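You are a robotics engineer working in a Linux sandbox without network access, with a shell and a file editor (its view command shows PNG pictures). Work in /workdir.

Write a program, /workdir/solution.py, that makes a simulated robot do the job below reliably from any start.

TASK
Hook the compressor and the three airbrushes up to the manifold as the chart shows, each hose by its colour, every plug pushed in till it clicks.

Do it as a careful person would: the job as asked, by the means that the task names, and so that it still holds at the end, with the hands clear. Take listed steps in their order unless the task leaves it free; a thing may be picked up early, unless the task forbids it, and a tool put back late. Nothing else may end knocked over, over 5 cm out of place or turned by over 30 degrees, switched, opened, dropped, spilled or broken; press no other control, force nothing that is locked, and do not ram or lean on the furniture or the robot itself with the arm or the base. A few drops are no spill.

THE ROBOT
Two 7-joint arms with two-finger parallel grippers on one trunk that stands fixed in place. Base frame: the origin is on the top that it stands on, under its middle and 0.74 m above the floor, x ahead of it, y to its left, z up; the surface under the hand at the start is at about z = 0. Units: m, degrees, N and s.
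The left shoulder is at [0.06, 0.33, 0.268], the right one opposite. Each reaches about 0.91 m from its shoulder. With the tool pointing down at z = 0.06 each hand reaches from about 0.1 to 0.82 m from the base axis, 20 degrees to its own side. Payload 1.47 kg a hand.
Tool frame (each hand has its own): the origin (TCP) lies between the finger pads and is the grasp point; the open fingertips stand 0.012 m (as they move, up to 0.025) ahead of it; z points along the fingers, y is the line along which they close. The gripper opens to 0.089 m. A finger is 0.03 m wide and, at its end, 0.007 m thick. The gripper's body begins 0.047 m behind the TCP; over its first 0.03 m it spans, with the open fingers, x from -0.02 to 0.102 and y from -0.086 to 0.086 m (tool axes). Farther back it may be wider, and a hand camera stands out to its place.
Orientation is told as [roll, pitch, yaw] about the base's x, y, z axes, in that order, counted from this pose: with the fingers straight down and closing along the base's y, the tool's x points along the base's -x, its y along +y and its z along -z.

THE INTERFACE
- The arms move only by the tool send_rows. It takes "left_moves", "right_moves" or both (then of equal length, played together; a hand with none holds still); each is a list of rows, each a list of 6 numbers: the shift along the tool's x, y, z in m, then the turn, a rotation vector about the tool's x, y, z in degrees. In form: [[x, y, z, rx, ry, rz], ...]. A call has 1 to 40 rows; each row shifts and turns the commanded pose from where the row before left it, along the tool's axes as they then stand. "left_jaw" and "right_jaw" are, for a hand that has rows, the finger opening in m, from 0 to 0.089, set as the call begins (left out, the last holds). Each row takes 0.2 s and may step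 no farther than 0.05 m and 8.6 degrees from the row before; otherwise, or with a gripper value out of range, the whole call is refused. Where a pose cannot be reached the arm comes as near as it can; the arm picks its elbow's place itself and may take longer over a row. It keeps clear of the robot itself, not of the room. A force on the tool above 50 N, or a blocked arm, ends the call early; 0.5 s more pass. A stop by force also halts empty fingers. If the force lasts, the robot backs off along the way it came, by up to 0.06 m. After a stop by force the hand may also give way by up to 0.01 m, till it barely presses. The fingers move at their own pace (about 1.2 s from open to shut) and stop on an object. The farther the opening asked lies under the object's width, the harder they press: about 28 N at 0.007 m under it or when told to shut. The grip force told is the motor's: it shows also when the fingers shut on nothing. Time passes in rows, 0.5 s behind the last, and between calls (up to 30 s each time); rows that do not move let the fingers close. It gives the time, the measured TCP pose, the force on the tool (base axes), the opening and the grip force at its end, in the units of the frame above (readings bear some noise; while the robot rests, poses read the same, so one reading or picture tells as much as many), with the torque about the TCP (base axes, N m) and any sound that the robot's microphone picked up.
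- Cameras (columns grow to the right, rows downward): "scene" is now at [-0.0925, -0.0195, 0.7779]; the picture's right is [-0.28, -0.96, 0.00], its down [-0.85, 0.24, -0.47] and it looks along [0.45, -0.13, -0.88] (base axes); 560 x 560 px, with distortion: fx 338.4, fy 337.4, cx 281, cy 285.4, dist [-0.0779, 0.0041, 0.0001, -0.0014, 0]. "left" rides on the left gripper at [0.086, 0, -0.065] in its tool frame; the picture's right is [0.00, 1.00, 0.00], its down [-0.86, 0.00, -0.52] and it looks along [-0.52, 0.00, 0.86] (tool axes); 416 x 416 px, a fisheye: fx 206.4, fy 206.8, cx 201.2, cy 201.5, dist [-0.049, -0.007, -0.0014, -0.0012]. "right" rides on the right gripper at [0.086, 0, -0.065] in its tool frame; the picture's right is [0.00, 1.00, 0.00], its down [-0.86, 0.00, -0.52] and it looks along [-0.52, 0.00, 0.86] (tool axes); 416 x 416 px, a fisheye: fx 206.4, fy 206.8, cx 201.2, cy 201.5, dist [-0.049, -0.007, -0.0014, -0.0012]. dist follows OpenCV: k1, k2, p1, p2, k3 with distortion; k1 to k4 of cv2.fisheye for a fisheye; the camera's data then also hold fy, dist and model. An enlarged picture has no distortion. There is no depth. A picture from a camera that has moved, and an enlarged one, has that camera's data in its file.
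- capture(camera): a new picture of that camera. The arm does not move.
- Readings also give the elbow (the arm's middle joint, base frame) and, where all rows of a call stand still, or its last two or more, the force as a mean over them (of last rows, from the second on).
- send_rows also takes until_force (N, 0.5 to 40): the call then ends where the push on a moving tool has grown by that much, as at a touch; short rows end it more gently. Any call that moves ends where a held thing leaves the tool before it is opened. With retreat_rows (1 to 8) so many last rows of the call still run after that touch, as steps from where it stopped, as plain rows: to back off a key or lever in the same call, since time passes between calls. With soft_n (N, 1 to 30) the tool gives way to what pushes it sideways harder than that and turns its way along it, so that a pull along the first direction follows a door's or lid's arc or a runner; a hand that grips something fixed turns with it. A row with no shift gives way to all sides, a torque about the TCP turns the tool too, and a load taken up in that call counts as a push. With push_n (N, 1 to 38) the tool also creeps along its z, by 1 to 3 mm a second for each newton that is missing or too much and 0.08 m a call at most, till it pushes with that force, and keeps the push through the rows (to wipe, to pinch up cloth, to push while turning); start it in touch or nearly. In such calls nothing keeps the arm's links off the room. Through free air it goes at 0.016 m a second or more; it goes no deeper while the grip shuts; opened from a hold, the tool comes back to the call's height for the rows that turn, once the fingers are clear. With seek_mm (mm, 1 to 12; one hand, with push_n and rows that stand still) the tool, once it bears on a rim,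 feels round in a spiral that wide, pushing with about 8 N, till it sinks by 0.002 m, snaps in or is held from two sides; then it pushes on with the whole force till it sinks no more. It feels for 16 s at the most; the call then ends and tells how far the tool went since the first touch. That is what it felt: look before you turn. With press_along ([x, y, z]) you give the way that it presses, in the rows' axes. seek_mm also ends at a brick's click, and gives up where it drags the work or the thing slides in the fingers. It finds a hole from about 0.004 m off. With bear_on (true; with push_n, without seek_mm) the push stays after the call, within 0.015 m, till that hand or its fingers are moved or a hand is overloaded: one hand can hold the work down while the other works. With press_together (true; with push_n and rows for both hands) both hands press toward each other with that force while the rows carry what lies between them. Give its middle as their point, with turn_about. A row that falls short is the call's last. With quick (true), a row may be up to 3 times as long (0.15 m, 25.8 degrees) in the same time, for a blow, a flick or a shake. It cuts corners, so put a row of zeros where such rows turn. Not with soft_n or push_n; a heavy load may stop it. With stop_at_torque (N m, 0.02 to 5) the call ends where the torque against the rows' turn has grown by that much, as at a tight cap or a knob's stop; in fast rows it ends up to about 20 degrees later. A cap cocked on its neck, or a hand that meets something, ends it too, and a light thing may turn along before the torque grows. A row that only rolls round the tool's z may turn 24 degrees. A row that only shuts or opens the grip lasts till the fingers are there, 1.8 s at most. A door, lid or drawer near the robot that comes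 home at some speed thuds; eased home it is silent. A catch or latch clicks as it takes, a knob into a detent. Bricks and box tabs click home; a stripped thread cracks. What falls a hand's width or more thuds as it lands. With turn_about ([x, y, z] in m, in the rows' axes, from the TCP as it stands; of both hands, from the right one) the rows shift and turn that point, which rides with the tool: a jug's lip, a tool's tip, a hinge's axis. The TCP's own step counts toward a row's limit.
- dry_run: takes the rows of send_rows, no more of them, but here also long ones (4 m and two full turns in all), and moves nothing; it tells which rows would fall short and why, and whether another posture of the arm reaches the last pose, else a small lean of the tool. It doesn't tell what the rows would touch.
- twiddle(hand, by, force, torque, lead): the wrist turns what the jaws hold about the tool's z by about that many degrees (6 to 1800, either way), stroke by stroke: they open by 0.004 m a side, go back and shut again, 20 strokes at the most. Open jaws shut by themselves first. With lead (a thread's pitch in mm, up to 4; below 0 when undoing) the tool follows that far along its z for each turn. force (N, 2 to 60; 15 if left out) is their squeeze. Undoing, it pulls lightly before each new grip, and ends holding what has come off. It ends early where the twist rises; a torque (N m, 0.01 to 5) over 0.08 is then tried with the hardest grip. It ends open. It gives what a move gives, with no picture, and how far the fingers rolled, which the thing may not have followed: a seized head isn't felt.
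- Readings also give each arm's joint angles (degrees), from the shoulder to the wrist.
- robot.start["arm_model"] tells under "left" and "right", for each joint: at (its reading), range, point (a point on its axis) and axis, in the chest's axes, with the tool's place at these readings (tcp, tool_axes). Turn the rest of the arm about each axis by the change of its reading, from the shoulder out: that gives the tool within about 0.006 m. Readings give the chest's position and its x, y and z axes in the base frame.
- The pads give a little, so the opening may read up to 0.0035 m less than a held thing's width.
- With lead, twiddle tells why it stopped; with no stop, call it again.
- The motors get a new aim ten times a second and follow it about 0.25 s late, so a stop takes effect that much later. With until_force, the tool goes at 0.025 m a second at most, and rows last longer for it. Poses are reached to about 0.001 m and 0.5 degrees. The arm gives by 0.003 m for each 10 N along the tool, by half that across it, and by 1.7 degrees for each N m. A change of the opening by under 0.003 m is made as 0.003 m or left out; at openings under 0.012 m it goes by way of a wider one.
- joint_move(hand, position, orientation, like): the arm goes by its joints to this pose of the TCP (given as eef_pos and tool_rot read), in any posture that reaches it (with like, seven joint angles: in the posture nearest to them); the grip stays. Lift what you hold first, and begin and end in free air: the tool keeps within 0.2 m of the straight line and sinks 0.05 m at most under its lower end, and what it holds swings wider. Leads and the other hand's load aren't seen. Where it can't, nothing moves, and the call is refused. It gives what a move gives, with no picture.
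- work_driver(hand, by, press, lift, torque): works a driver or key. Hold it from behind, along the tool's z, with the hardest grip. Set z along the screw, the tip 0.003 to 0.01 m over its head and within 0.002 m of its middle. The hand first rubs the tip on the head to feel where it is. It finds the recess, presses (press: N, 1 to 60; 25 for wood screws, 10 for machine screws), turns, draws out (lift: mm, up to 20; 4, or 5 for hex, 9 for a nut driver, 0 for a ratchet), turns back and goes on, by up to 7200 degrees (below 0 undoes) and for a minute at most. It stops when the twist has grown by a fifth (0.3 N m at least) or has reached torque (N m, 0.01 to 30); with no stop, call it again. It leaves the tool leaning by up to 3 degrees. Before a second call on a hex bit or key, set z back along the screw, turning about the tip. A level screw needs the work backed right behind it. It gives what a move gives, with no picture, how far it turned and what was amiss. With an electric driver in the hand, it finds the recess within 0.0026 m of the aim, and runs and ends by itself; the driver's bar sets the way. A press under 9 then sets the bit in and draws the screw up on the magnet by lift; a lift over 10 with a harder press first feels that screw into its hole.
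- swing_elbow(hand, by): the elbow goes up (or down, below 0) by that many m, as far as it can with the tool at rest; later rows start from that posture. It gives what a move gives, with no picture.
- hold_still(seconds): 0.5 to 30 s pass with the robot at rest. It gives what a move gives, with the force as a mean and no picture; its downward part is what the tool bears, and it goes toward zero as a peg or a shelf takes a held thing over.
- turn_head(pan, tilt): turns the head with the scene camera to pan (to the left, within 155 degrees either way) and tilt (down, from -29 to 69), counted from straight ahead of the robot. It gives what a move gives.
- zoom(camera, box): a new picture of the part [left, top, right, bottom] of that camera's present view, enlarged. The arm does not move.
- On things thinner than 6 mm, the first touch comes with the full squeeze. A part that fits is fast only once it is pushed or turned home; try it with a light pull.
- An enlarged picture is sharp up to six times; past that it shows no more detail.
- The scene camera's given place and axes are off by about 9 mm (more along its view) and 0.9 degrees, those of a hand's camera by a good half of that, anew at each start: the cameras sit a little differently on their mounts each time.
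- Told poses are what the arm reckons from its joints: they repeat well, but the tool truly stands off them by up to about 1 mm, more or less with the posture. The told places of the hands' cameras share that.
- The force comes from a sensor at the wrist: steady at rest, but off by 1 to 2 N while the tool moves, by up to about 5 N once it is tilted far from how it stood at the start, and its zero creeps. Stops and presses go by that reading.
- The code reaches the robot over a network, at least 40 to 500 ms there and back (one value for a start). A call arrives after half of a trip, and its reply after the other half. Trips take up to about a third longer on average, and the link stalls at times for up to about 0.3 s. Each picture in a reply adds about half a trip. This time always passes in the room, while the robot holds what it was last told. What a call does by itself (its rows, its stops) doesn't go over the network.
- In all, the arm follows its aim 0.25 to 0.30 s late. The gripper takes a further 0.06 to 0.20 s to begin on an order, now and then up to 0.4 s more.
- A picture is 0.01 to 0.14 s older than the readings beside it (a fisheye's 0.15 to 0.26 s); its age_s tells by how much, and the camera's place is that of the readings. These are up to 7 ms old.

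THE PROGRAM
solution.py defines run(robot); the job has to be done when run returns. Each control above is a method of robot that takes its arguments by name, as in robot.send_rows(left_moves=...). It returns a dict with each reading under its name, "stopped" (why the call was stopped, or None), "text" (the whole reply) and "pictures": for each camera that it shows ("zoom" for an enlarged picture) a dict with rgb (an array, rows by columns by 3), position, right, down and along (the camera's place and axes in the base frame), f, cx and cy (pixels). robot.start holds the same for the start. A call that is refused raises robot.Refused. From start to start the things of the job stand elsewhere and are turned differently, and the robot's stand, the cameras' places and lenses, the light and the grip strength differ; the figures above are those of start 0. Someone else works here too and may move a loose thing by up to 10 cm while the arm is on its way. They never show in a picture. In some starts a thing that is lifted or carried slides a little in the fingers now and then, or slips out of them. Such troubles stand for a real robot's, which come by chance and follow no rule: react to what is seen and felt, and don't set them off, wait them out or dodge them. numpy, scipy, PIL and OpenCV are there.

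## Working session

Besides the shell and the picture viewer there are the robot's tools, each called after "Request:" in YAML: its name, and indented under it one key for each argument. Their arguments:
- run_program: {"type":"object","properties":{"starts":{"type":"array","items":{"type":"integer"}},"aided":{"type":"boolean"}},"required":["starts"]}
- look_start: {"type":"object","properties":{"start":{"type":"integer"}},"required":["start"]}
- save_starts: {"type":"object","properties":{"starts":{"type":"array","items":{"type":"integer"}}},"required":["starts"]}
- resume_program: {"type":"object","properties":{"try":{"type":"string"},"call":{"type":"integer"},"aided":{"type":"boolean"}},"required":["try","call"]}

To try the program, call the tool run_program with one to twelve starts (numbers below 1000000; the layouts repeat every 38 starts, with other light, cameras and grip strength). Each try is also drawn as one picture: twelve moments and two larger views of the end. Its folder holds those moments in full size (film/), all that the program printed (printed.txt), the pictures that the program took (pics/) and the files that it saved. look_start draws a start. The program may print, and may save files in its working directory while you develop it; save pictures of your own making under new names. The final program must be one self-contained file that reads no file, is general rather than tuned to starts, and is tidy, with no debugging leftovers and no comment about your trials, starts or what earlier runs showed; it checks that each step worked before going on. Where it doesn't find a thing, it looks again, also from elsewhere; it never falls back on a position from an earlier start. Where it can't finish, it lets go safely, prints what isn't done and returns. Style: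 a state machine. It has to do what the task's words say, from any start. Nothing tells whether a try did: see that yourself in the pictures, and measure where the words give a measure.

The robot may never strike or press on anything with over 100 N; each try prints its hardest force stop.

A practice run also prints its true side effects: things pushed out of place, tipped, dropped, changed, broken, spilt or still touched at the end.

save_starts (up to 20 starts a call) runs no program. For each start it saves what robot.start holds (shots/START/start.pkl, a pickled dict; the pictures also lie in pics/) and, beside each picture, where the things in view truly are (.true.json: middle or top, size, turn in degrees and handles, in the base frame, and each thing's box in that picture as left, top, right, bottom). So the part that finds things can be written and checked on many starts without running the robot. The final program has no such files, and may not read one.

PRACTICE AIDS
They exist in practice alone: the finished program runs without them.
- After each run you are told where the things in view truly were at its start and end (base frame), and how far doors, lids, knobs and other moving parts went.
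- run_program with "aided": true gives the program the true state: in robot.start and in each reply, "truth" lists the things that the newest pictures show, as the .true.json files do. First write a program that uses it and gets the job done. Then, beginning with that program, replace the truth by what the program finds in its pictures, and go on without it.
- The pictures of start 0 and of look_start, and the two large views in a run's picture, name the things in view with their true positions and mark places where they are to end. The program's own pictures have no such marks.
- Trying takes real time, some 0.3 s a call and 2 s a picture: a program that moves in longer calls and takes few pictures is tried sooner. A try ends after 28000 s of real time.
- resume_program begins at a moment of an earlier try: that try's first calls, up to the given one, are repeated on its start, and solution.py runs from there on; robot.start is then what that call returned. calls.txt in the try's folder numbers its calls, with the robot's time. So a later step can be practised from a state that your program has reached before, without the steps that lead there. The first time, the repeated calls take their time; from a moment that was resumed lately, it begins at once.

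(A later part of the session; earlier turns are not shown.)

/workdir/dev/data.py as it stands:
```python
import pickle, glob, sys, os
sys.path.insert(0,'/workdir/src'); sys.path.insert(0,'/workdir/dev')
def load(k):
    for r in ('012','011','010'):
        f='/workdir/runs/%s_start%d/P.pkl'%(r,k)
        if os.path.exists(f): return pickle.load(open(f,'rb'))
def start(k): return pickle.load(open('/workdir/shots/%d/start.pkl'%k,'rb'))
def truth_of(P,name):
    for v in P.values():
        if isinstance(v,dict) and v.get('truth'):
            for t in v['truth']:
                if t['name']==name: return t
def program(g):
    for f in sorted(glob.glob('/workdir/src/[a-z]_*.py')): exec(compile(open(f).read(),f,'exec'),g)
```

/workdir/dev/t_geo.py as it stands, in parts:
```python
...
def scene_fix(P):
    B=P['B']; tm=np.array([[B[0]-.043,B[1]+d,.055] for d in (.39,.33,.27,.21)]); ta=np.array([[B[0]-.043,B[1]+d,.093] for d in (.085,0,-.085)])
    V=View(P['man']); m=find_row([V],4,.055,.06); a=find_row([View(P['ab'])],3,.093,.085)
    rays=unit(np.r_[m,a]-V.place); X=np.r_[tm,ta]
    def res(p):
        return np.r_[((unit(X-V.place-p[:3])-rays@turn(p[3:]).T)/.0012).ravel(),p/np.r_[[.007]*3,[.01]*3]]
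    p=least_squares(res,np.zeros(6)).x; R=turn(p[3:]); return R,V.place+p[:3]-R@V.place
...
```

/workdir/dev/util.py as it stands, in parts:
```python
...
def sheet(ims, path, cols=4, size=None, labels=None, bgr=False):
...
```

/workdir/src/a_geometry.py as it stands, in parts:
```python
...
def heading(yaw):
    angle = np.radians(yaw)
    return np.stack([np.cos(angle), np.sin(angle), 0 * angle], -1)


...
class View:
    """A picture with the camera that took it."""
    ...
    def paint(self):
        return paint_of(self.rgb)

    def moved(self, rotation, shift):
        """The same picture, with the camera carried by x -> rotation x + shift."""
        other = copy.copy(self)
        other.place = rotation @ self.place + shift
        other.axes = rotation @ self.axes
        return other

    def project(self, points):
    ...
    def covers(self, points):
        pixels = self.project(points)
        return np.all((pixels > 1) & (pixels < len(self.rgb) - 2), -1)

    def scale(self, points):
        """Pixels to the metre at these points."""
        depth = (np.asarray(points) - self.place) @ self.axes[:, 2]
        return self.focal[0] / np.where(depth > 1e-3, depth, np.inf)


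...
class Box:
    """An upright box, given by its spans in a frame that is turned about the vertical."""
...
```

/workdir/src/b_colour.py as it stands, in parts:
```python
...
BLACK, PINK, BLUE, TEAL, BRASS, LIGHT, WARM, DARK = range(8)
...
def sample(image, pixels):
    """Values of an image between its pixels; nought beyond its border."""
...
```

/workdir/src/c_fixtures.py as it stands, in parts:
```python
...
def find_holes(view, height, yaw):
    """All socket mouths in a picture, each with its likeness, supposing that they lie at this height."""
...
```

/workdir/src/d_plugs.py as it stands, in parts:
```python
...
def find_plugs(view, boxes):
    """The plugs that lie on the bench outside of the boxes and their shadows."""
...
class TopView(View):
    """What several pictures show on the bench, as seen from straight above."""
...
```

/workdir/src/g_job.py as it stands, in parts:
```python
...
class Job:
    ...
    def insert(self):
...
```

```bash
cd /workdir && cat runs/015_start0/printed.txt | cut -c1-170; ls runs/015_start0 runs/015_start0/pics | head -30; ls runs/015_start0/pics | wc -l
```

```text
survey: the left camera doesn't find the row of 4 sockets
survey: the left camera doesn't find the row of 4 sockets
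  compressor: plug [0.403 0.19 ] yaw 72 clutter 0.01 True
  picked compressor 0.0148 clutter 0.00
    fit -3.7 0.3 -0.1 | 1.2 -0.6 s0.50 free -1.2 0.4 -2.3 | 1.0 1.0 s0.70 hole 1.8 2.2 l0.76 at 524.4 130.3 TRUE -4.0 -0.4 0.3 y0 t90
    push 5.0/6 9.3/10 10.1/17 []
    push []
  regrip [0. 0. 0.] 0.008313800664042867
  hold 105 [-26.  15.  -0.] 0.02625101964030932
    push 10.3/12 11.2/20 16.0/19 ['snap']
compressor: the black plug is in
  manifold IN: plug [ 0.174 -0.133] yaw -131 clutter 0.22 True
  port 3: plug [0.395 0.004] yaw 81 clutter 0.03 False
  port 2: plug [0.299 0.169] yaw 98 clutter 0.00 True
  picked port 2 0.0148 clutter 0.00
    fit -6.5 -0.1 -0.1 | 0.2 -1.9 s0.67 free -3.3 -0.0 -3.2 | 0.1 0.7 s0.90 hole -1.2 -0.1 l0.76 at 423.6 -85.1 TRUE -4.9 0.1 -1.8 y-2 t89
    push 1.6/14 1.7/17 []
    push 3.9/9 7.7/9 8.4/16 []
    push 9.5/24 10.1/31 14.4/33 ['snap']
port 2: the pink plug is in
  manifold IN: plug [ 0.175 -0.129] yaw -139 clutter 0.19 True
  port 3: plug [0.395 0.008] yaw 71 clutter 0.08 False
  port 1: plug [0.186 0.236] yaw 92 clutter 0.00 False
  pink airbrush: plug [ 0.338 -0.388] yaw -97 clutter 0.01 True
  picked pink airbrush 0.0148 clutter 0.00
    fit -2.0 0.2 -0.1 | 0.5 2.3 s0.93 free -1.6 0.2 -0.4 | 0.6 2.4 s0.93 hole -1.9 0.2 l0.77 at 423.1 -268.4 TRUE -1.3 -1.1 0.6 y4 t92
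    push 5.1/6 9.4/11 10.3/17 []
    push 12.0/26 16.2/28 ['snap']
pink airbrush: the pink plug is in
  manifold IN: plug [ 0.175 -0.129] yaw -138 clutter 0.18 True
  port 3: plug [ 0.385 -0.007] yaw 57 clutter 0.00 False
  port 1: plug [0.186 0.236] yaw 92 clutter 0.00 False
  blue airbrush: plug [ 0.296 -0.576] yaw -84 clutter 0.00 True
  picked blue airbrush 0.0148 clutter 0.01
    fit -2.1 -0.1 -0.2 | -0.3 -0.5 s0.83 free -1.3 -0.2 -0.9 | -0.4 -0.0 s0.83 hole -2.4 -0.3 l0.77 at 423.2 -353.4 TRUE -1.4 -1.3 -0.4 y-0 t90
    push 5.4/8 9.2/10 10.3/18 []
    push 11.8/28 15.9/31 ['snap']
blue airbrush: the blue plug is in
  manifold IN: plug [ 0.175 -0.13 ] yaw -141 clutter 0.18 True
  port 3: plug [ 0.364 -0.01 ] yaw 59 clutter 0.00 True
  picked port 3 0.0152 clutter 0.00
    fit -4.2 0.0 -0.2 | 0.8 1.2 s0.83 free -3.2 0.1 -0.9 | 0.6 1.7 s0.87 hole -1.6 -0.6 l0.74 at 423.7 -144.9 TRUE -5.2 0.1 0.5 y1 t90
    push 5.7/6 9.5/8 10.6/14 10.8/13 11.0/16 []
    push 12.2/24 16.3/25 ['snap']
port 3: the blue plug is in
  manifold IN: plug [ 0.177 -0.13 ] yaw -141 clutter 0.18 True
  port 1: plug [0.186 0.237] yaw 92 clutter 0.00 False
  teal airbrush: plug [ 0.221 -0.448] yaw -84 clutter 0.01 False
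  fetch manifold IN right at [ 0.223 -0.097] -144 length 0.057 to [0.323 0.003] -144 seen
fetch: the fingers came down on something 0.0354
  manifold IN: plug [ 0.175 -0.122] yaw -135 clutter 0.22 True
  port 1: plug [0.186 0.237] yaw 92 clutter 0.00 False
  teal airbrush: plug [ 0.222 -0.447] yaw -84 clutter 0.02 False
  fetch manifold IN right at [ 0.26  -0.037] -123 length 0.121 to [0.32  0.103] -123 seen
  hose width 0.0047
  manifold IN: plug [ 0.293 -0.15 ] yaw -90 clutter 0.43 True
  port 1: plug [0.186 0.237] yaw 92 clutter 0.00 False
  teal airbrush: plug [ 0.222 -0.448] yaw -84 clutter 0.02 False
  fetch manifold IN right at [ 0.3   -0.061] -94 length 0.089 to [0.34  0.039] -109 seen
  hose width 0.0047
  port 1: plug [0.186 0.237] yaw 92 clutter 0.00 False
  teal airbrush: plug [ 0.222 -0.448] yaw -84 clutter 0.02 False
  manifold IN: plug [ 0.28  -0.132] yaw -82 clutter 0.29 True
  fetch port 1 right at [0.192 0.18 ] -265 length 0.057 to [0.232 0.06 ] -265 seen
  hose width 0.0047
  port 1: plug [0.229 0.121] yaw 89 clutter 0.00 True
  picked port 1 0.0148 clutter 0.00
    fit -3.4 -0.1 -0.1 | 0.3 -0.5 s0.83 free -2.3 -0.0 -1.1 | 0.2 0.2 s0.87 hole -1.2 0.8 l0.77 at 423.3 -24.9 TRUE -3.8 -0.1 -0.2 y-1 t89
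    push 5.6/6 9.3/9 10.4/16 []
    push 11.8/24 15.9/26 ['snap']
port 1: the teal plug is in
  manifold IN: plug [ 0.279 -0.132] yaw -81 clutter 0.30 True
  fetch teal airbrush left at [ 0.171 -0.187] 260 length 0.169 to [ 0.231 -0.067] 305 unseen
fetch: joint_move was refused: it found no way there; nothing moved
  manifold IN: plug [ 0.278 -0.132] yaw -81 clutter 0.31 True
  fetch teal airbrush left at [ 0.171 -0.187] 260 length 0.169 to [ 0.231 -0.067] 305 unseen
fetch: joint_move was refused: it found no way there; nothing moved
  manifold IN: plug [ 0.278 -0.132] yaw -81 clutter 0.31 True
  fetch teal airbrush left at [ 0.171 -0.187] 260 length 0.169 to [ 0.231 -0.067] 305 unseen
fetch: joint_move was refused: it found no way there; nothing moved
  manifold IN: plug [ 0.278 -0.132] yaw -81 clutter 0.31 True
  fetch manifold IN right at [ 0.278 -0.067] -97 length 0.065 to [0.278 0.033] -142 seen
fetch: the fingers came down on something 0.0294
  manifold IN: plug [ 0.282 -0.132] yaw -80 clutter 0.25 True
  fetch manifold IN right at [ 0.282 -0.012] -89 length 0.121 to [0.322 0.088] -134 seen
  hose width 0.0051
  fetch manifold IN right at [ 0.285 -0.022] -89 length 0.097 to [0.325 0.058] -134 unseen
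fetch: the fingers came down on something 0.0335
Not done: no plug has clicked into manifold IN, teal airbrush
runs/015_start0:
aim01.pkl
aim02.pkl
aim03.pkl
aim04.pkl
aim05.pkl
aim06.pkl
calls.txt
film
film.png
pics
printed.txt
solution.py

runs/015_start0/pics:
000_left.json
000_left.png
000_right.json
000_right.png
000_scene.json
000_scene.png
004_zoom.json
004_zoom.png
011_zoom.json
011_zoom.png
015_scene.json
015_scene.png
016_zoom.json
016_zoom.png
017_zoom.json
344
```

```bash
cd /workdir && grep -v "^    " runs/015_start1/printed.txt | cut -c1-150
```

```text
  compressor: plug [0.381 0.292] yaw 101 clutter 0.07 True
  picked compressor 0.0148 clutter 0.00
  regrip [15.  1.  0.] 0.029499977019378076
  hold 15 [-26.  15.  -0.] 0.03708640739449332
compressor: the black plug is in
  manifold IN: plug [ 0.48  -0.113] yaw -59 clutter 0.13 False
  port 3: plug [0.297 0.302] yaw 98 clutter 0.00 True
  picked port 3 0.0148 clutter 0.01
port 3: the blue plug is in
  port 2: plug [0.43  0.132] yaw 89 clutter 0.06 True
  picked port 2 0.0148 clutter 0.03
port 2: the pink plug is in
  manifold IN: plug [ 0.479 -0.116] yaw -54 clutter 0.60 False
  port 1: plug [0.276 0.203] yaw 80 clutter 0.01 True
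  picked port 1 0.0148 clutter 0.00
port 1: the teal plug is in
  manifold IN: plug [ 0.479 -0.116] yaw -54 clutter 0.60 False
  pink airbrush: plug [ 0.453 -0.504] yaw -66 clutter 0.00 True
  picked pink airbrush 0.0148 clutter 0.00
pink airbrush: the pink plug is in
  manifold IN: plug [ 0.479 -0.116] yaw -54 clutter 0.60 False
  blue airbrush: plug [ 0.383 -0.387] yaw -38 clutter 0.00 True
  picked blue airbrush 0.0148 clutter 0.05
blue airbrush: the blue plug is in
  manifold IN: plug [ 0.479 -0.116] yaw -53 clutter 0.60 False
  teal airbrush: plug [ 0.168 -0.472] yaw -90 clutter 0.01 False
  fetch manifold IN right at [0.37  0.032] -60 length 0.185 to [0.33  0.212] -105 seen
fetch: the fingers came down on something 0.0315
  manifold IN: plug [ 0.479 -0.116] yaw -54 clutter 0.60 False
  teal airbrush: plug [ 0.168 -0.473] yaw -88 clutter 0.01 False
  fetch manifold IN right at [0.367 0.039] -63 length 0.193 to [0.367 0.239] -108 seen
  hose width 0.0053
  manifold IN: plug [ 0.327 -0.04 ] yaw -80 clutter 0.17 True
  teal airbrush: plug [ 0.169 -0.473] yaw -87 clutter 0.02 False
  fetch manifold IN right at [0.317 0.049] -84 length 0.089 to [0.317 0.089] -129 seen
  hose width 0.0053
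  teal airbrush: plug [ 0.169 -0.473] yaw -88 clutter 0.02 False
  manifold IN: plug [ 0.305 -0.005] yaw -76 clutter 0.03 True
pick: the fingers came down on something 0.0320
  teal airbrush: plug [ 0.17  -0.473] yaw -87 clutter 0.03 False
  fetch teal airbrush left at [ 0.172 -0.185] 269 length 0.289 to [ 0.252 -0.145] 284 seen
  hose width 0.0048
  teal airbrush: plug [ 0.234 -0.283] yaw -53 clutter 0.00 False
  fetch teal airbrush left at [ 0.164 -0.175] 301 length 0.129 to [ 0.304 -0.255] 286 seen
fetch: the left arm finds no way
recover: the left arm finds no way
  teal airbrush: plug [ 0.255 -0.303] yaw -50 clutter 0.00 False
  fetch manifold IN right at [0.259 0.101] -97 length 0.073 to [0.259 0.141] -142 seen
  hose width 0.0048
  manifold IN: plug [0.185 0.052] yaw -112 clutter 0.00 True
  picked manifold IN 0.0148 clutter 0.02
manifold IN: the black plug is in
  teal airbrush: plug [ 0.255 -0.304] yaw -47 clutter 0.00 False
  fetch teal airbrush left at [ 0.15  -0.172] 296 length 0.169 to [ 0.29  -0.232] 296 seen
  hose width 0.0048
  teal airbrush: plug [ 0.364 -0.383] yaw -42 clutter 0.00 True
  picked teal airbrush 0.0148 clutter 0.05
teal airbrush: the teal plug is in
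All plugs have clicked in.
```

View /workdir/runs/015_start0/film.png

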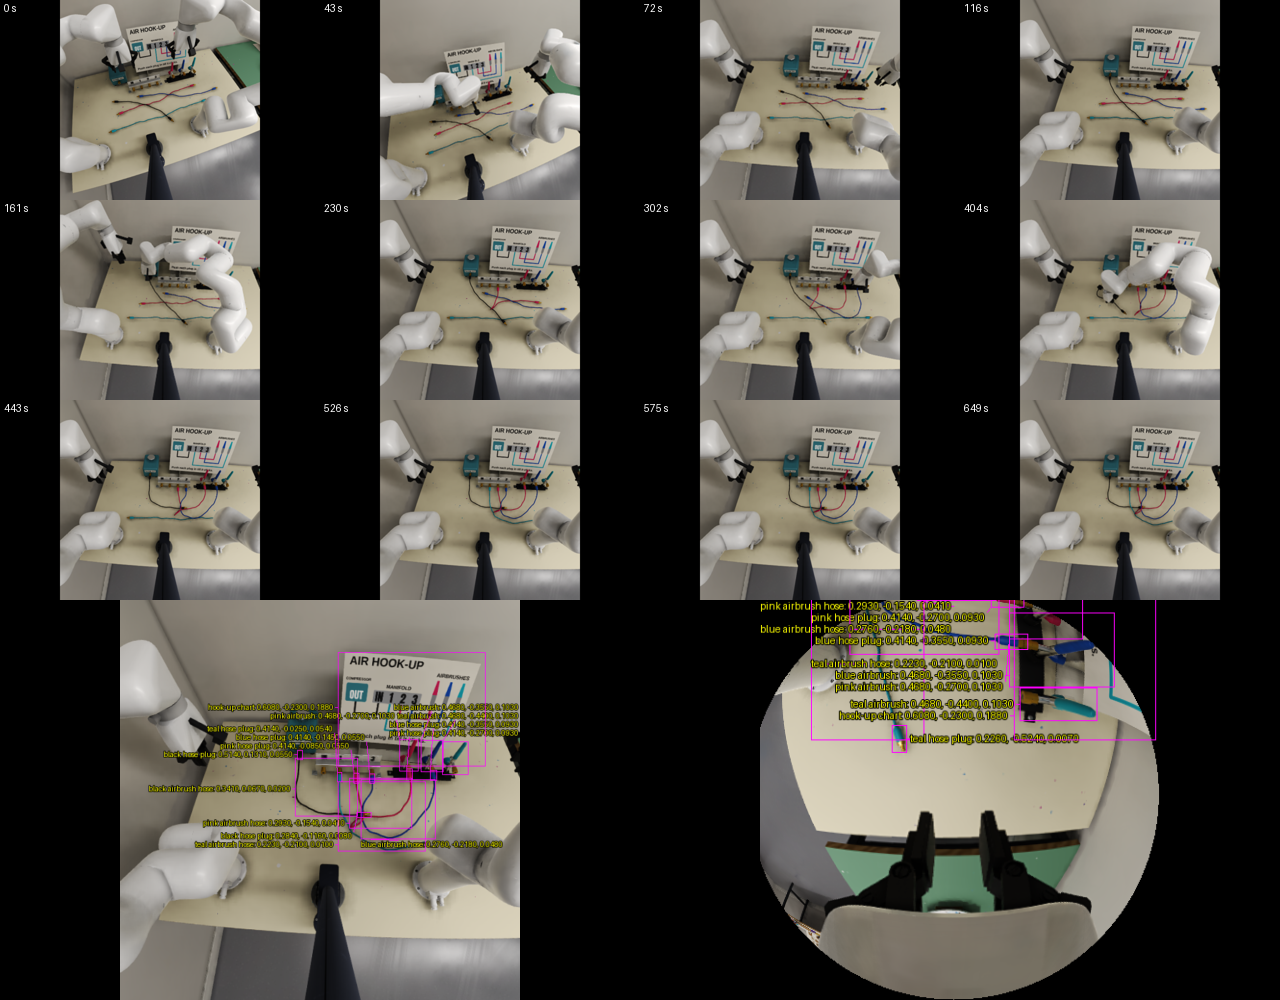

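```bash
cd /workdir && head -70 runs/015_start0/calls.txt | cut -c1-110
```

```text
1 1.6 s send_rows
2 3.0 s joint_move
3 4.4 s joint_move
4 4.5 s zoom
5 5.8 s joint_move
6 7.6 s send_rows
7 9.6 s joint_move
8 11.3 s joint_move
9 11.4 s zoom
10 13.0 s joint_move
11 14.5 s joint_move
12 15.6 s turn_head
13 15.7 s capture
14 15.8 s zoom
15 15.9 s zoom
16 16.0 s zoom
17 16.1 s zoom
18 17.8 s joint_move
19 19.3 s joint_move
20 21.1 s joint_move
21 21.1 s zoom
22 22.5 s joint_move
23 22.6 s zoom
24 24.4 s joint_move
25 24.5 s zoom
26 25.4 s send_rows
27 26.9 s joint_move
28 28.2 s joint_move
29 28.2 s zoom
30 29.6 s joint_move
31 30.4 s send_rows
32 31.8 s joint_move
33 33.2 s joint_move
34 33.2 s zoom
35 34.9 s joint_move
36 36.4 s joint_move
37 37.6 s turn_head
38 37.6 s capture
39 37.8 s zoom
40 37.9 s zoom
41 38.0 s zoom
42 38.1 s zoom
43 39.6 s joint_move
44 41.1 s joint_move
45 43.5 s joint_move
46 43.6 s zoom
47 44.9 s joint_move
48 45.0 s zoom
49 47.6 s joint_move
50 47.7 s zoom
51 48.5 s send_rows
52 50.1 s joint_move
53 51.3 s joint_move
54 51.4 s zoom
55 52.9 s joint_move
56 53.8 s send_rows
57 55.3 s joint_move
58 56.8 s joint_move
59 56.8 s zoom
60 58.4 s joint_move
61 60.0 s joint_move
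62 61.3 s turn_head
63 61.5 s capture
64 61.5 s zoom
65 61.7 s zoom
66 61.8 s zoom
67 61.9 s zoom
68 63.6 s joint_move
69 64.9 s joint_move
70 66.4 s joint_move
```

```bash
cd /workdir && cat > dev/t_row.py <<'E'
import sys, json
sys.path.insert(0,'dev'); from data import *; from util import *
program(globals())
d='runs/015_start0/pics/'
fs=sorted(f for f in os.listdir(d) if f.endswith('zoom.png'))[:28]
ims=[cv2.imread(d+f) for f in fs]
sheet(ims,'v/a.png',cols=7,size=220,labels=[f[:3] for f in fs],bgr=True)
print(json.load(open(d+fs[6].replace('png','json'))))
E
python3 dev/t_row.py
```

```text
{'position': [0.2595, -0.1018, 0.213], 'right': [-0.2582, 0.9661, -0.0021], 'down': [0.6083, 0.1642, 0.7766], 'along': [0.7506, 0.1993, -0.63], 'f': 217.8, 'cx': 203.1, 'cy': 238.4, 'age_s': 0.214}
```

View /workdir/v/a.png

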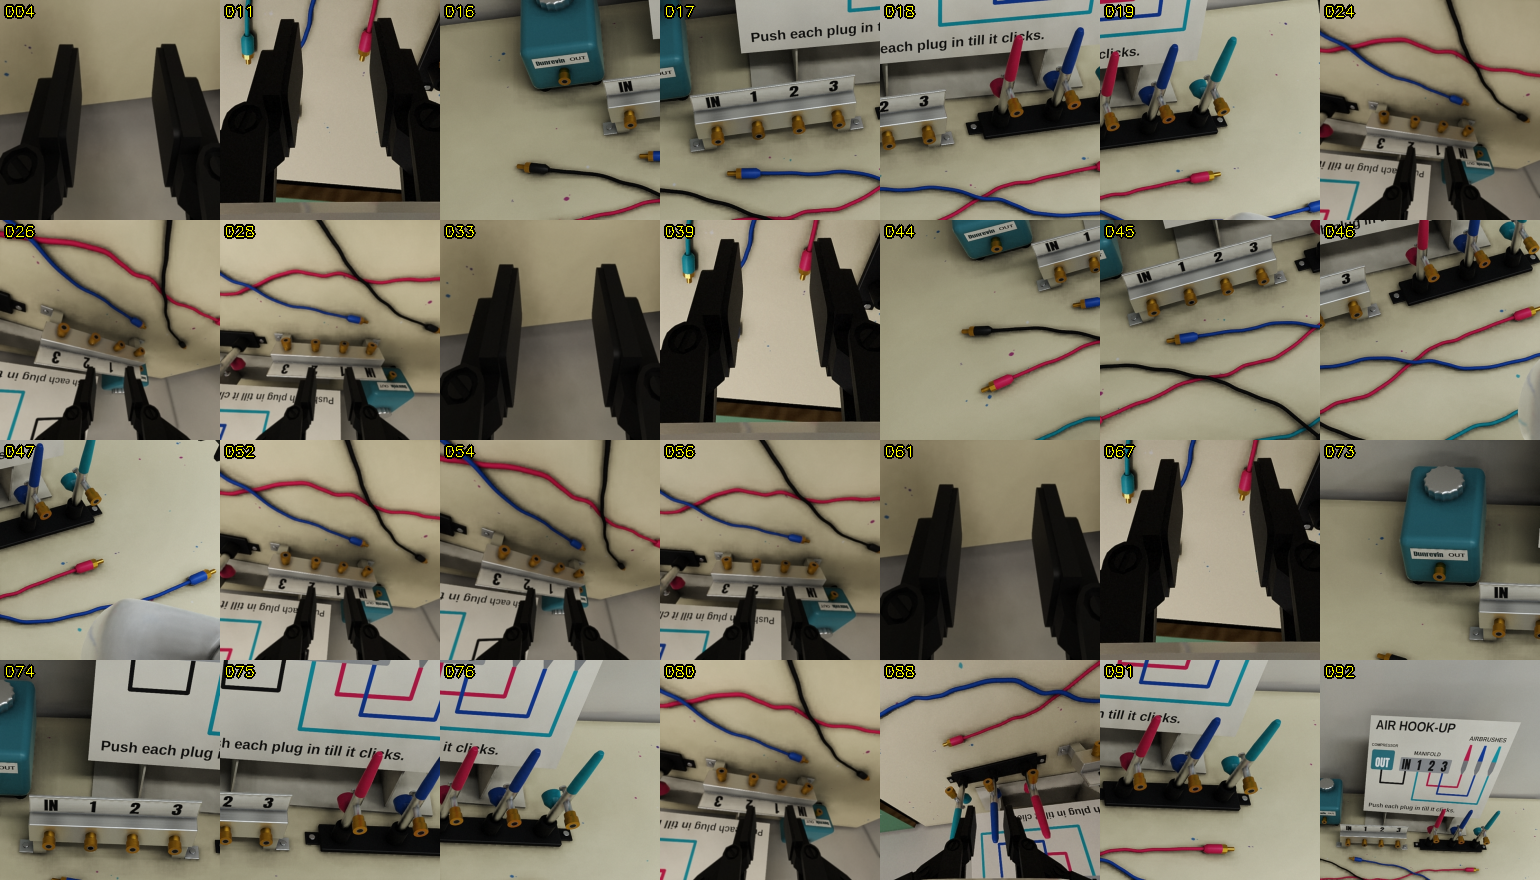

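```bash
cd /workdir && cat dev/t_trace.py dev/t_find.py | head -40; python3 - <<'E'
import sys
sys.path.insert(0,'dev'); from data import *
P=load(3); print(P.keys())
s=start(3); print([k for k in s.keys()])
for k,v in P.items():
    if isinstance(v,dict) and v.get('truth'):
        print(k,[(t['name']) for t in v['truth']]); break
E
```

```text
exec(open('dev/t_geo.py').read().split("if __name__=='__main__':\n  ims=[]\n  for k in (0,1,6,16)")[0])
ims=[]
for k in (0,1,3,5,6,10,13,14):
    P=load(k); F=scene_fix(P); B=P['B']
    vs=[View(P[n]).moved(*F) for n in 'LR']; t0=time.time(); T=TopView(vs); t1=time.time()-t0
    cols=np.array([(0,0,0),(255,60,120),(40,60,255),(0,170,170),(230,170,0)])
    im=np.uint8(np.clip(255-T.paint@(255-cols)*.5,0,255)); out=[]
    boxes=[Box((B[0]-.043,B[1]),0,(-.0,.3),(-1,1),(0.04,.195))]
    for p in find_plugs(vs[0],boxes):
        t0=time.time(); pts,yaws=trace_hose(T,p.colour,p.place-.026*heading(p.yaw),p.yaw+180); out.append('%s %.2f (%.2fs)'%(NAMES[p.colour],len(pts)*HOSE_STEP+.05,time.time()-t0))
        for u in T.project(pts): cv2.circle(im,(int(u[0]),int(u[1])),1,tuple(int(c) for c in cols[p.colour]),-1)
    print(k,'%.2f'%t1,out); ims.append(np.ascontiguousarray(im[60:700,80:360].transpose(1,0,2)[::-1,::-1]))
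sheet(ims,'v/a.png',cols=2)
exec(open('dev/t_geo.py').read().split("if __name__=='__main__':\n  ims=[]\n  for k in (0,1,6,16)")[0])
good=[];bad=[];miss=[]
for k in range(20):
    P=load(k); C=P['C']; yaw=C['yaw']+90; S=np.array(C['centre'])-.095*heading(yaw); S[2]=.055; B=P['B']
    F=scene_fix(P)
    socks=[(np.array([B[0]-.043,B[1]+d,z]),0) for d,z in ((.39,.055),(.33,.055),(.27,.055),(.21,.055),(.085,.093),(0,.093),(-.085,.093))]+[(S,yaw)]
    boxes=[Box(m,y,(-.014,.03),(-.011,.011),(m[2]-.011,m[2]+.011)) for m,y in socks]+[Box(S,yaw,(.022,.19),(-.06,.06),(0,.105)),Box((B[0]-.043,B[1]+.3),0,(.025,.07),(-.125,.125),(0,.11)),Box((B[0]-.043,B[1]),0,(.022,.086),(-.12,.12),(0,.195))]
    T={tuple(t['centre']):t for v in P.values() if isinstance(v,dict) and v.get('truth') for t in v['truth'] if 'plug' in t['name']}
    T=list(T.values()); got=set()
    for name,V in (('L',View(P['L']).moved(*F)),('R',View(P['R']).moved(*F)),('pr',world(P['parkright'],k,'right')[0]),('pl',world(P['parkleft'],k,'left')[0])):
        for p in find_plugs(V,boxes):
            i=min(range(len(T)),key=lambda i:np.linalg.norm(T[i]['centre']-p.place)); t=T[i]; e=np.linalg.norm((t['centre']-p.place)[:2])*1000; dy=wrap(2*(p.yaw-t['yaw']-90))/2
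            ok=t['name'].split()[0]==NAMES[p.colour] and e<8
            if ok: got.add((p.colour,p.place[1]>np.mean([u['centre'][1] for u in T if u['name']==t['name']])))
            (good if ok else bad).append((round(p.likeness,2),k,name,NAMES[p.colour],round(e),round(dy)))
    if len(got)<8: miss.append((k,got))
print(len(good),sorted(good)[:14]); print(len(bad),sorted(bad)[::-1][:14]); print(miss)
dict_keys(['scene', 'B', 'C', 'L', 'R', 'chart', 'man', 'ab', 'comp', 'parkright', 'parkleft', 'fingleft', 'fingright', 'sleft0', 'sleft1', 'sleft2', 'sright3', 'sright0', 'sright1', 'sright2', 'scomp'])
['stopped', 'text', 'clock', 'left_eef_pos', 'left_tool_rot', 'left_force', 'left_torque', 'left_width', 'left_grasp_force', 'left_joint angles', 'left_elbow', 'right_eef_pos', 'right_tool_rot', 'right_force', 'right_torque', 'right_width', 'right_grasp_force', 'right_joint angles', 'right_elbow', 'chest position', 'chest axes', 'head pan, tilt', 'pictures', 'arm_model']
scene ['black airbrush hose', 'black hose plug', 'black hose plug', 'pink airbrush hose', 'pink hose plug', 'pink hose plug', 'blue airbrush hose', 'blue hose plug', 'blue hose plug', 'teal airbrush hose', 'teal hose plug', 'teal hose plug', 'teal airbrush', 'bench compressor', 'blue airbrush', 'pink airbrush']
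```

```bash
cd /workdir && cat > dev/t_lay.py <<'E'
exec(open('dev/t_geo.py').read().split("if __name__=='__main__':\n  ims=[]\n  for k in (0,1,6,16)")[0])
ims=[]
for k in range(20):
    P=load(k); F=scene_fix(P); B=P['B']; C=P['C']; yaw=C['yaw']+90; S=np.array(C['centre'])-.095*heading(yaw)
    vs=[View(P[n]).moved(*F) for n in 'LR']; T=TopView(vs)
    cols=np.array([(0,0,0),(255,60,120),(40,60,255),(0,170,170),(230,170,0)])
    im=np.uint8(np.clip(255-T.paint@(255-cols),0,255))
    im[:,int((B[0]-.043+.1)/.002):]=235
    pt=lambda p: tuple(int(x) for x in T.project(np.array(p)))
    for d in (.39,.33,.27,.21,.085,0,-.085): cv2.circle(im,pt([B[0]-.043,B[1]+d]),5,(200,120,0),-1)
    cv2.line(im,pt(S[:2]),pt((S+.1*heading(yaw))[:2]),(0,150,0),8)
    for s in (1,-1): cv2.circle(im,pt([.06,.33*s]),int(.23/.002),(150,150,150),1)
    ims.append(np.ascontiguousarray(im[100:700,80:360].transpose(1,0,2)[::-1,::-1]))
sheet(ims,'v/a.png',cols=4,size=(450,210),labels=range(20))
E
python3 dev/t_lay.py
```

```text
(no output)
```

View /workdir/v/a.png

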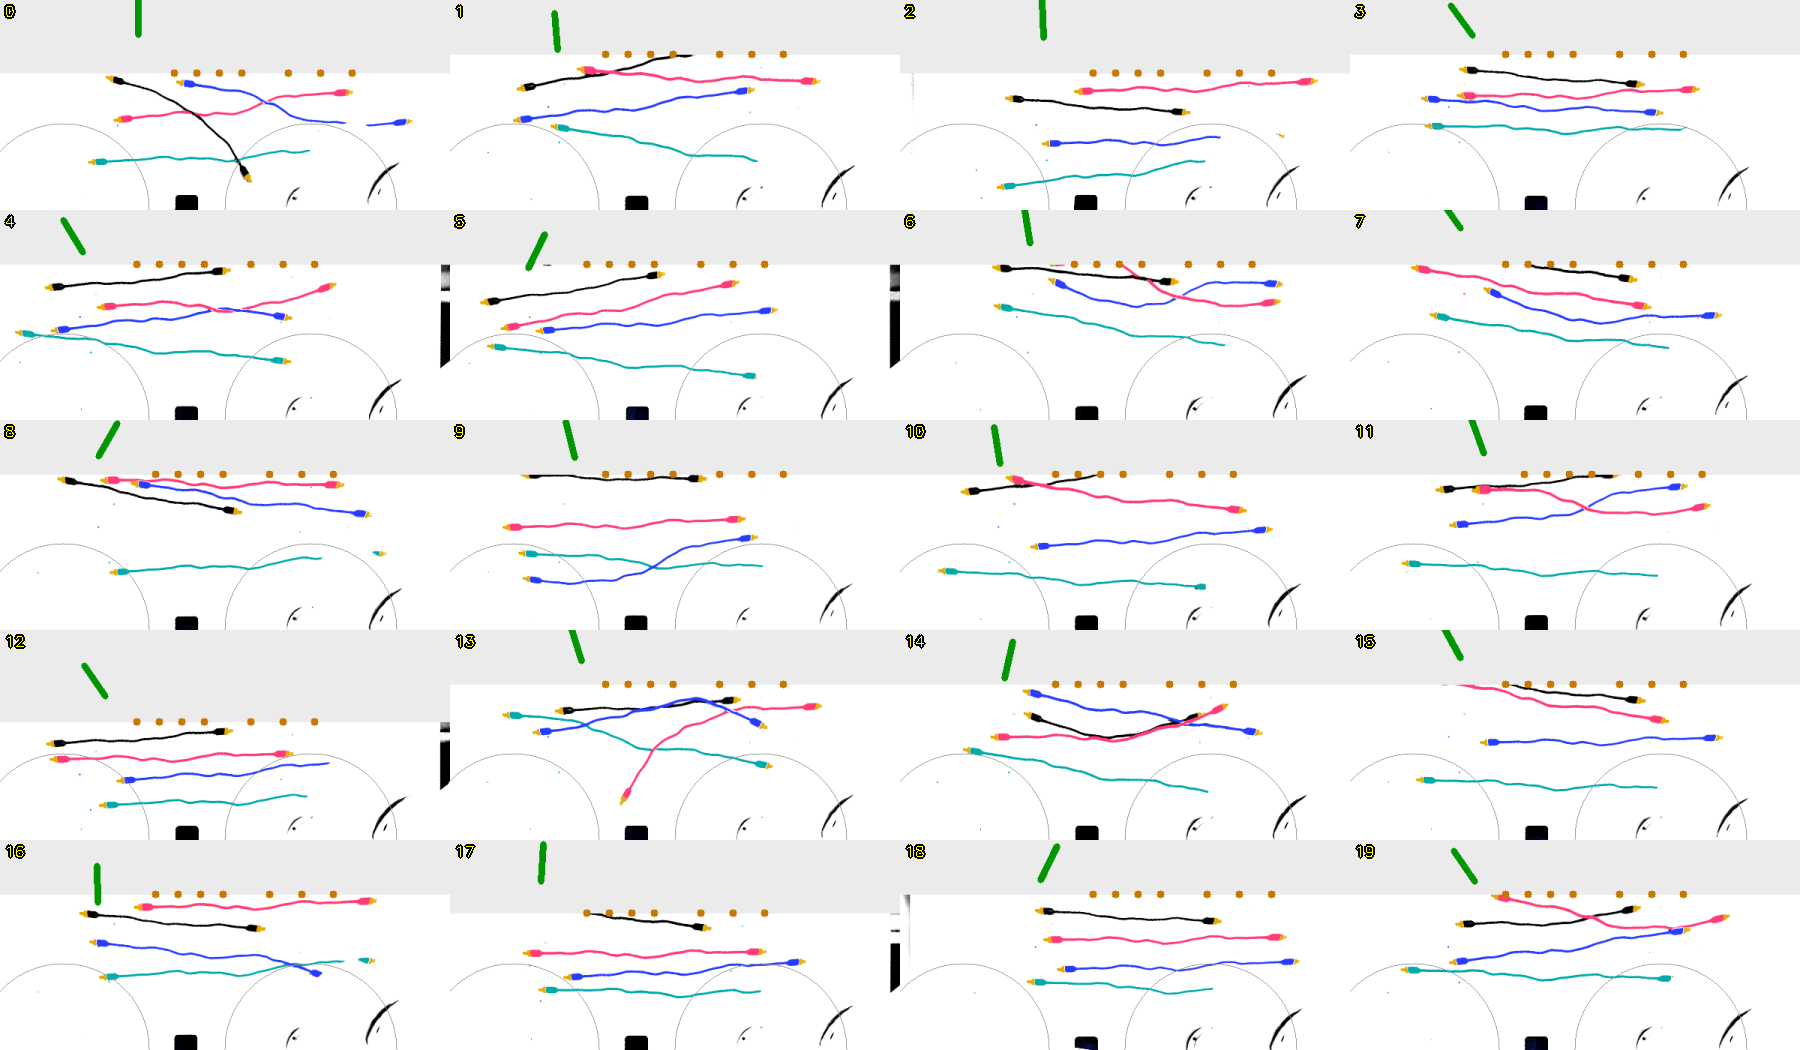

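```bash
cd /workdir && cat > dev/tops.py <<'E'
# top views of every inspect of a run: python3 dev/tops.py run [first last]
import sys, json
sys.path.insert(0,'dev'); from data import *; from util import *
program(globals())
d='runs/%s/pics/'%sys.argv[1]
fs=sorted((f for f in os.listdir(d) if f.endswith('.json')),key=lambda f:int(f.split('_')[0]))
def view(f):
    j=json.load(open(d+f)); j['rgb']=cv2.imread(d+f.replace('json','png'))[:,:,::-1]; return View(j)
groups=[];cur=[]
for f in fs:
    j=json.load(open(d+f))
    if 'zoom' in f and j['position'][2]>.7 and j['f']<1500: cur.append(f)
    else:
        if len(cur)>=3: groups.append(cur[-3:])
        cur=[]
if len(cur)>=3: groups.append(cur[-3:])
a,b=(int(sys.argv[2]),int(sys.argv[3])) if len(sys.argv)>2 else (0,99)
ims=[];labs=[]
X,Y=np.meshgrid(np.arange(.62,.04,-.0022),np.arange(.5,-.68,-.0022),indexing='ij'); pts=np.dstack([X,Y,0*X+.004])
for i,g in list(enumerate(groups))[a:b]:
    im=np.zeros(X.shape+(3,),np.uint8)
    for f in g:
        v=view(f); m=v.covers(pts); im[m]=sample(np.ascontiguousarray(v.rgb),v.project(pts))[m]
    for x in (.2,.3,.4):
        for y in np.arange(-.6,.5,.1): cv2.circle(im,(int((.5-y)/.0022),int((.62-x)/.0022)),2 if abs(y)<.01 else 1,(0,0,0),-1)
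    ims.append(im); labs.append('%d @%s'%(i,g[0][:-10]))
print(len(groups)); sheet(ims,'v/a.png',cols=3,labels=labs)
E
python3 dev/tops.py 015_start0 3 21
```

```text
17
```

View /workdir/v/a.png

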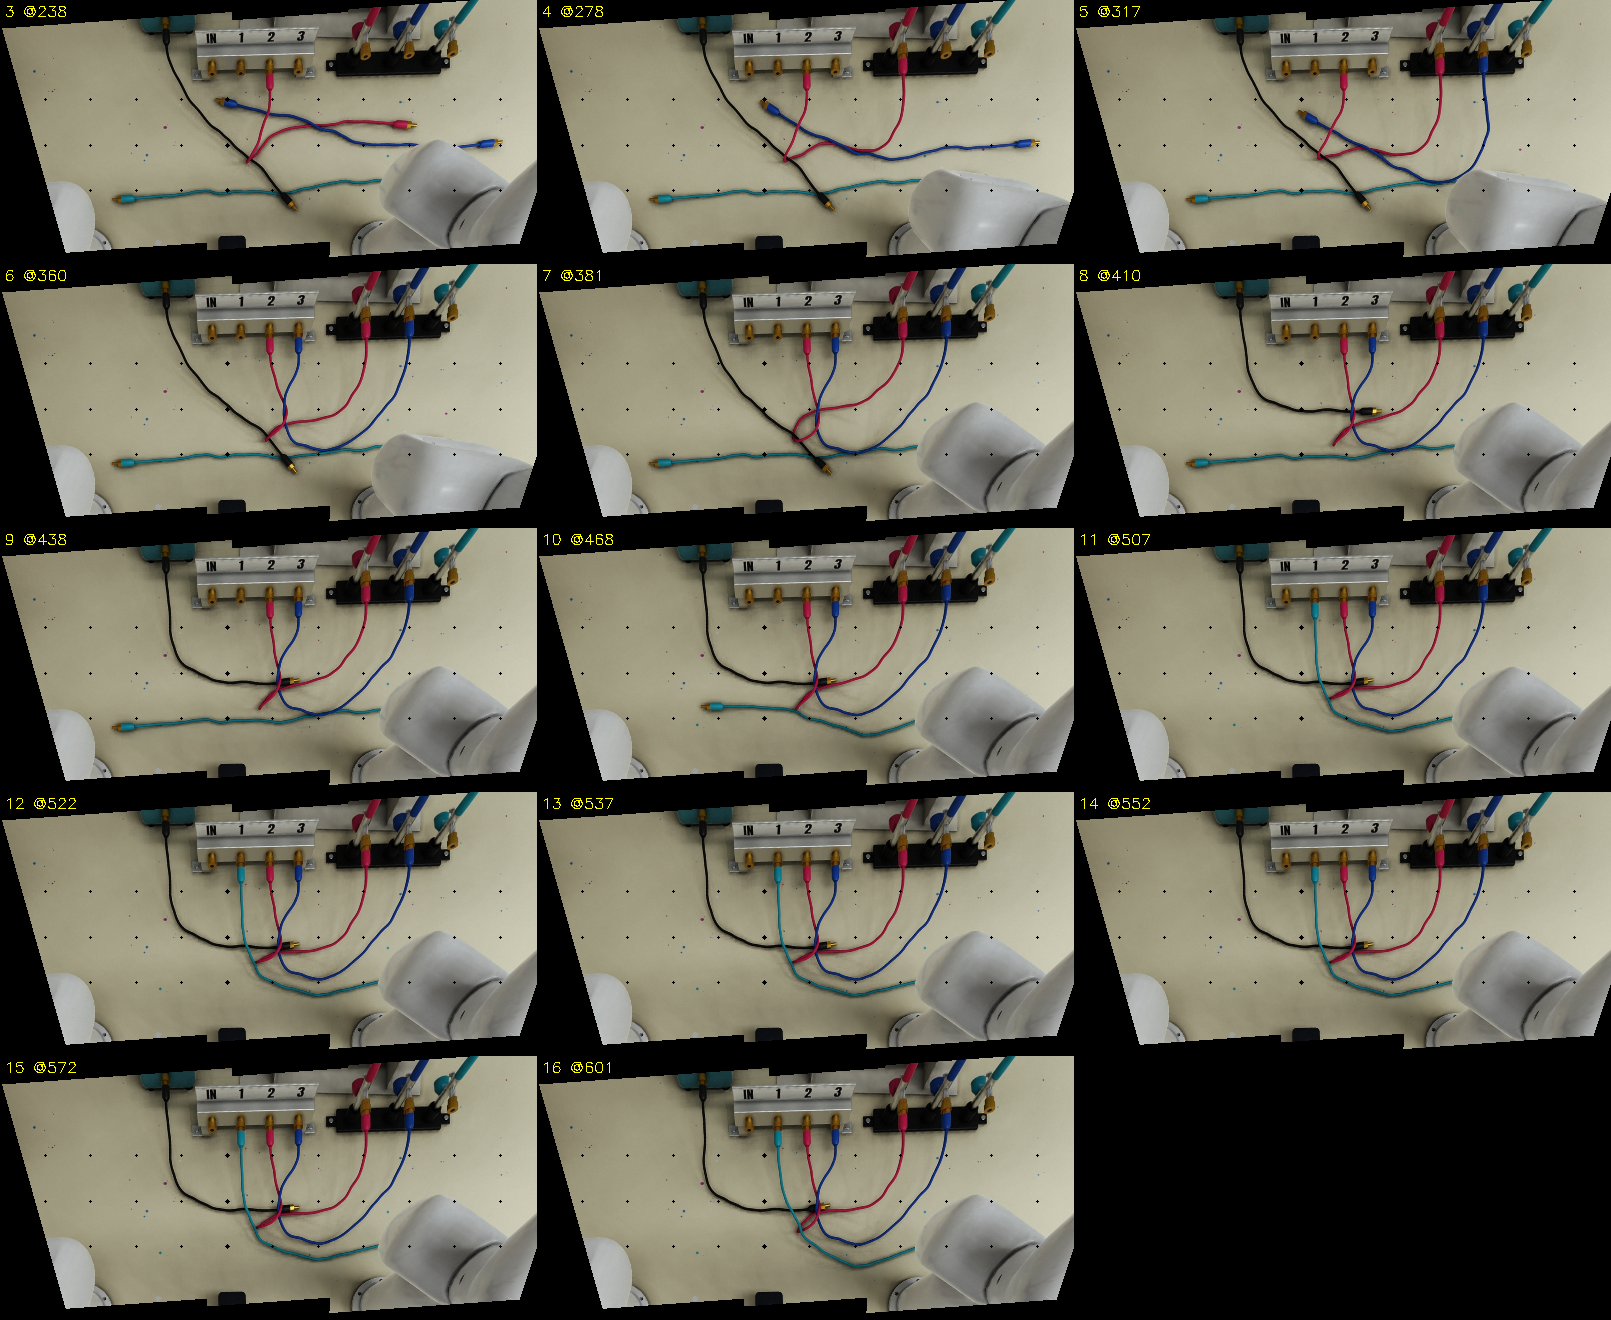

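```bash
cd /workdir && cat >> dev/data.py <<'E'
def pic(run,n):
    import json, cv2
    f=glob.glob('/workdir/runs/%s/pics/%03d_*.json'%(run,n))[0]
    j=json.load(open(f)); j['rgb']=cv2.imread(f.replace('.json','.png'))[:,:,::-1].copy(); return j
E
cat > dev/t_row.py <<'E'
import sys, json
sys.path.insert(0,'dev'); from data import *; from util import *
program(globals())
for n in (24,26,28,52,80,88):
    v=View(pic('015_start0',n)); print(n,round(v.focal[0]),[(m.round(3).tolist()[:2],round(l,2)) for m,l in find_holes(v,.055 if n<88 else .093,0)])
print(sorted(f for f in os.listdir('runs/015_start0/pics') if f.endswith('png') and 500<int(f[:3])<525))
E
python3 dev/t_row.py
```

```text
24 218 [([0.433, -0.143], 0.46), ([0.432, -0.081], 0.39), ([0.431, -0.02], 0.35), ([0.431, 0.041], 0.33)]
26 218 [([0.431, -0.141], 0.48), ([0.431, -0.08], 0.41), ([0.43, -0.019], 0.34)]
28 213 [([0.43, -0.022], 0.38), ([0.431, -0.082], 0.35)]
52 214 [([0.432, -0.143], 0.45), ([0.431, -0.082], 0.37), ([0.43, -0.021], 0.34)]
80 219 [([0.431, -0.143], 0.46), ([0.43, -0.082], 0.39), ([0.429, -0.021], 0.35), ([0.429, 0.04], 0.34)]
88 226 [([0.419, -0.269], 0.46), ([0.42, -0.349], 0.41), ([0.422, -0.43], 0.34)]
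['505_scene.png', '506_zoom.png', '507_zoom.png', '508_zoom.png', '509_zoom.png', '510_zoom.png', '511_zoom.png', '520_scene.png', '521_zoom.png', '522_zoom.png', '523_zoom.png', '524_zoom.png']
```

```bash
cd /workdir && cat > dev/t_row.py <<'E'
import sys, json
sys.path.insert(0,'dev'); from data import *; from util import *
program(globals())
vs=[View(pic('015_start0',n)) for n in (509,510,511)]
far=[Box((2,2),0,(0,1),(0,1),(0,1))]
for v in vs: print(v.focal[0],[(p.colour,p.place.round(3),round(p.likeness,2)) for p in find_plugs(v,far)])
v=vs[2]; print(v.scale(np.array([.226,-.524,0])))
sheet([v.rgb for v in vs]+[np.uint8(255*v.paint[...,[BRASS,TEAL,BLACK]])],'v/a.png',cols=4,size=416)
E
python3 dev/t_row.py
```

```text
987.2 [(1, array([ 0.489, -0.306,  0.007]), 0.83), (2, array([ 0.491, -0.401,  0.008]), 0.83), (0, array([ 0.496, -0.289,  0.008]), 0.42), (0, array([ 0.498, -0.382,  0.007]), 0.42)]
399.7 []
167.1 []
476.46173496643473
```

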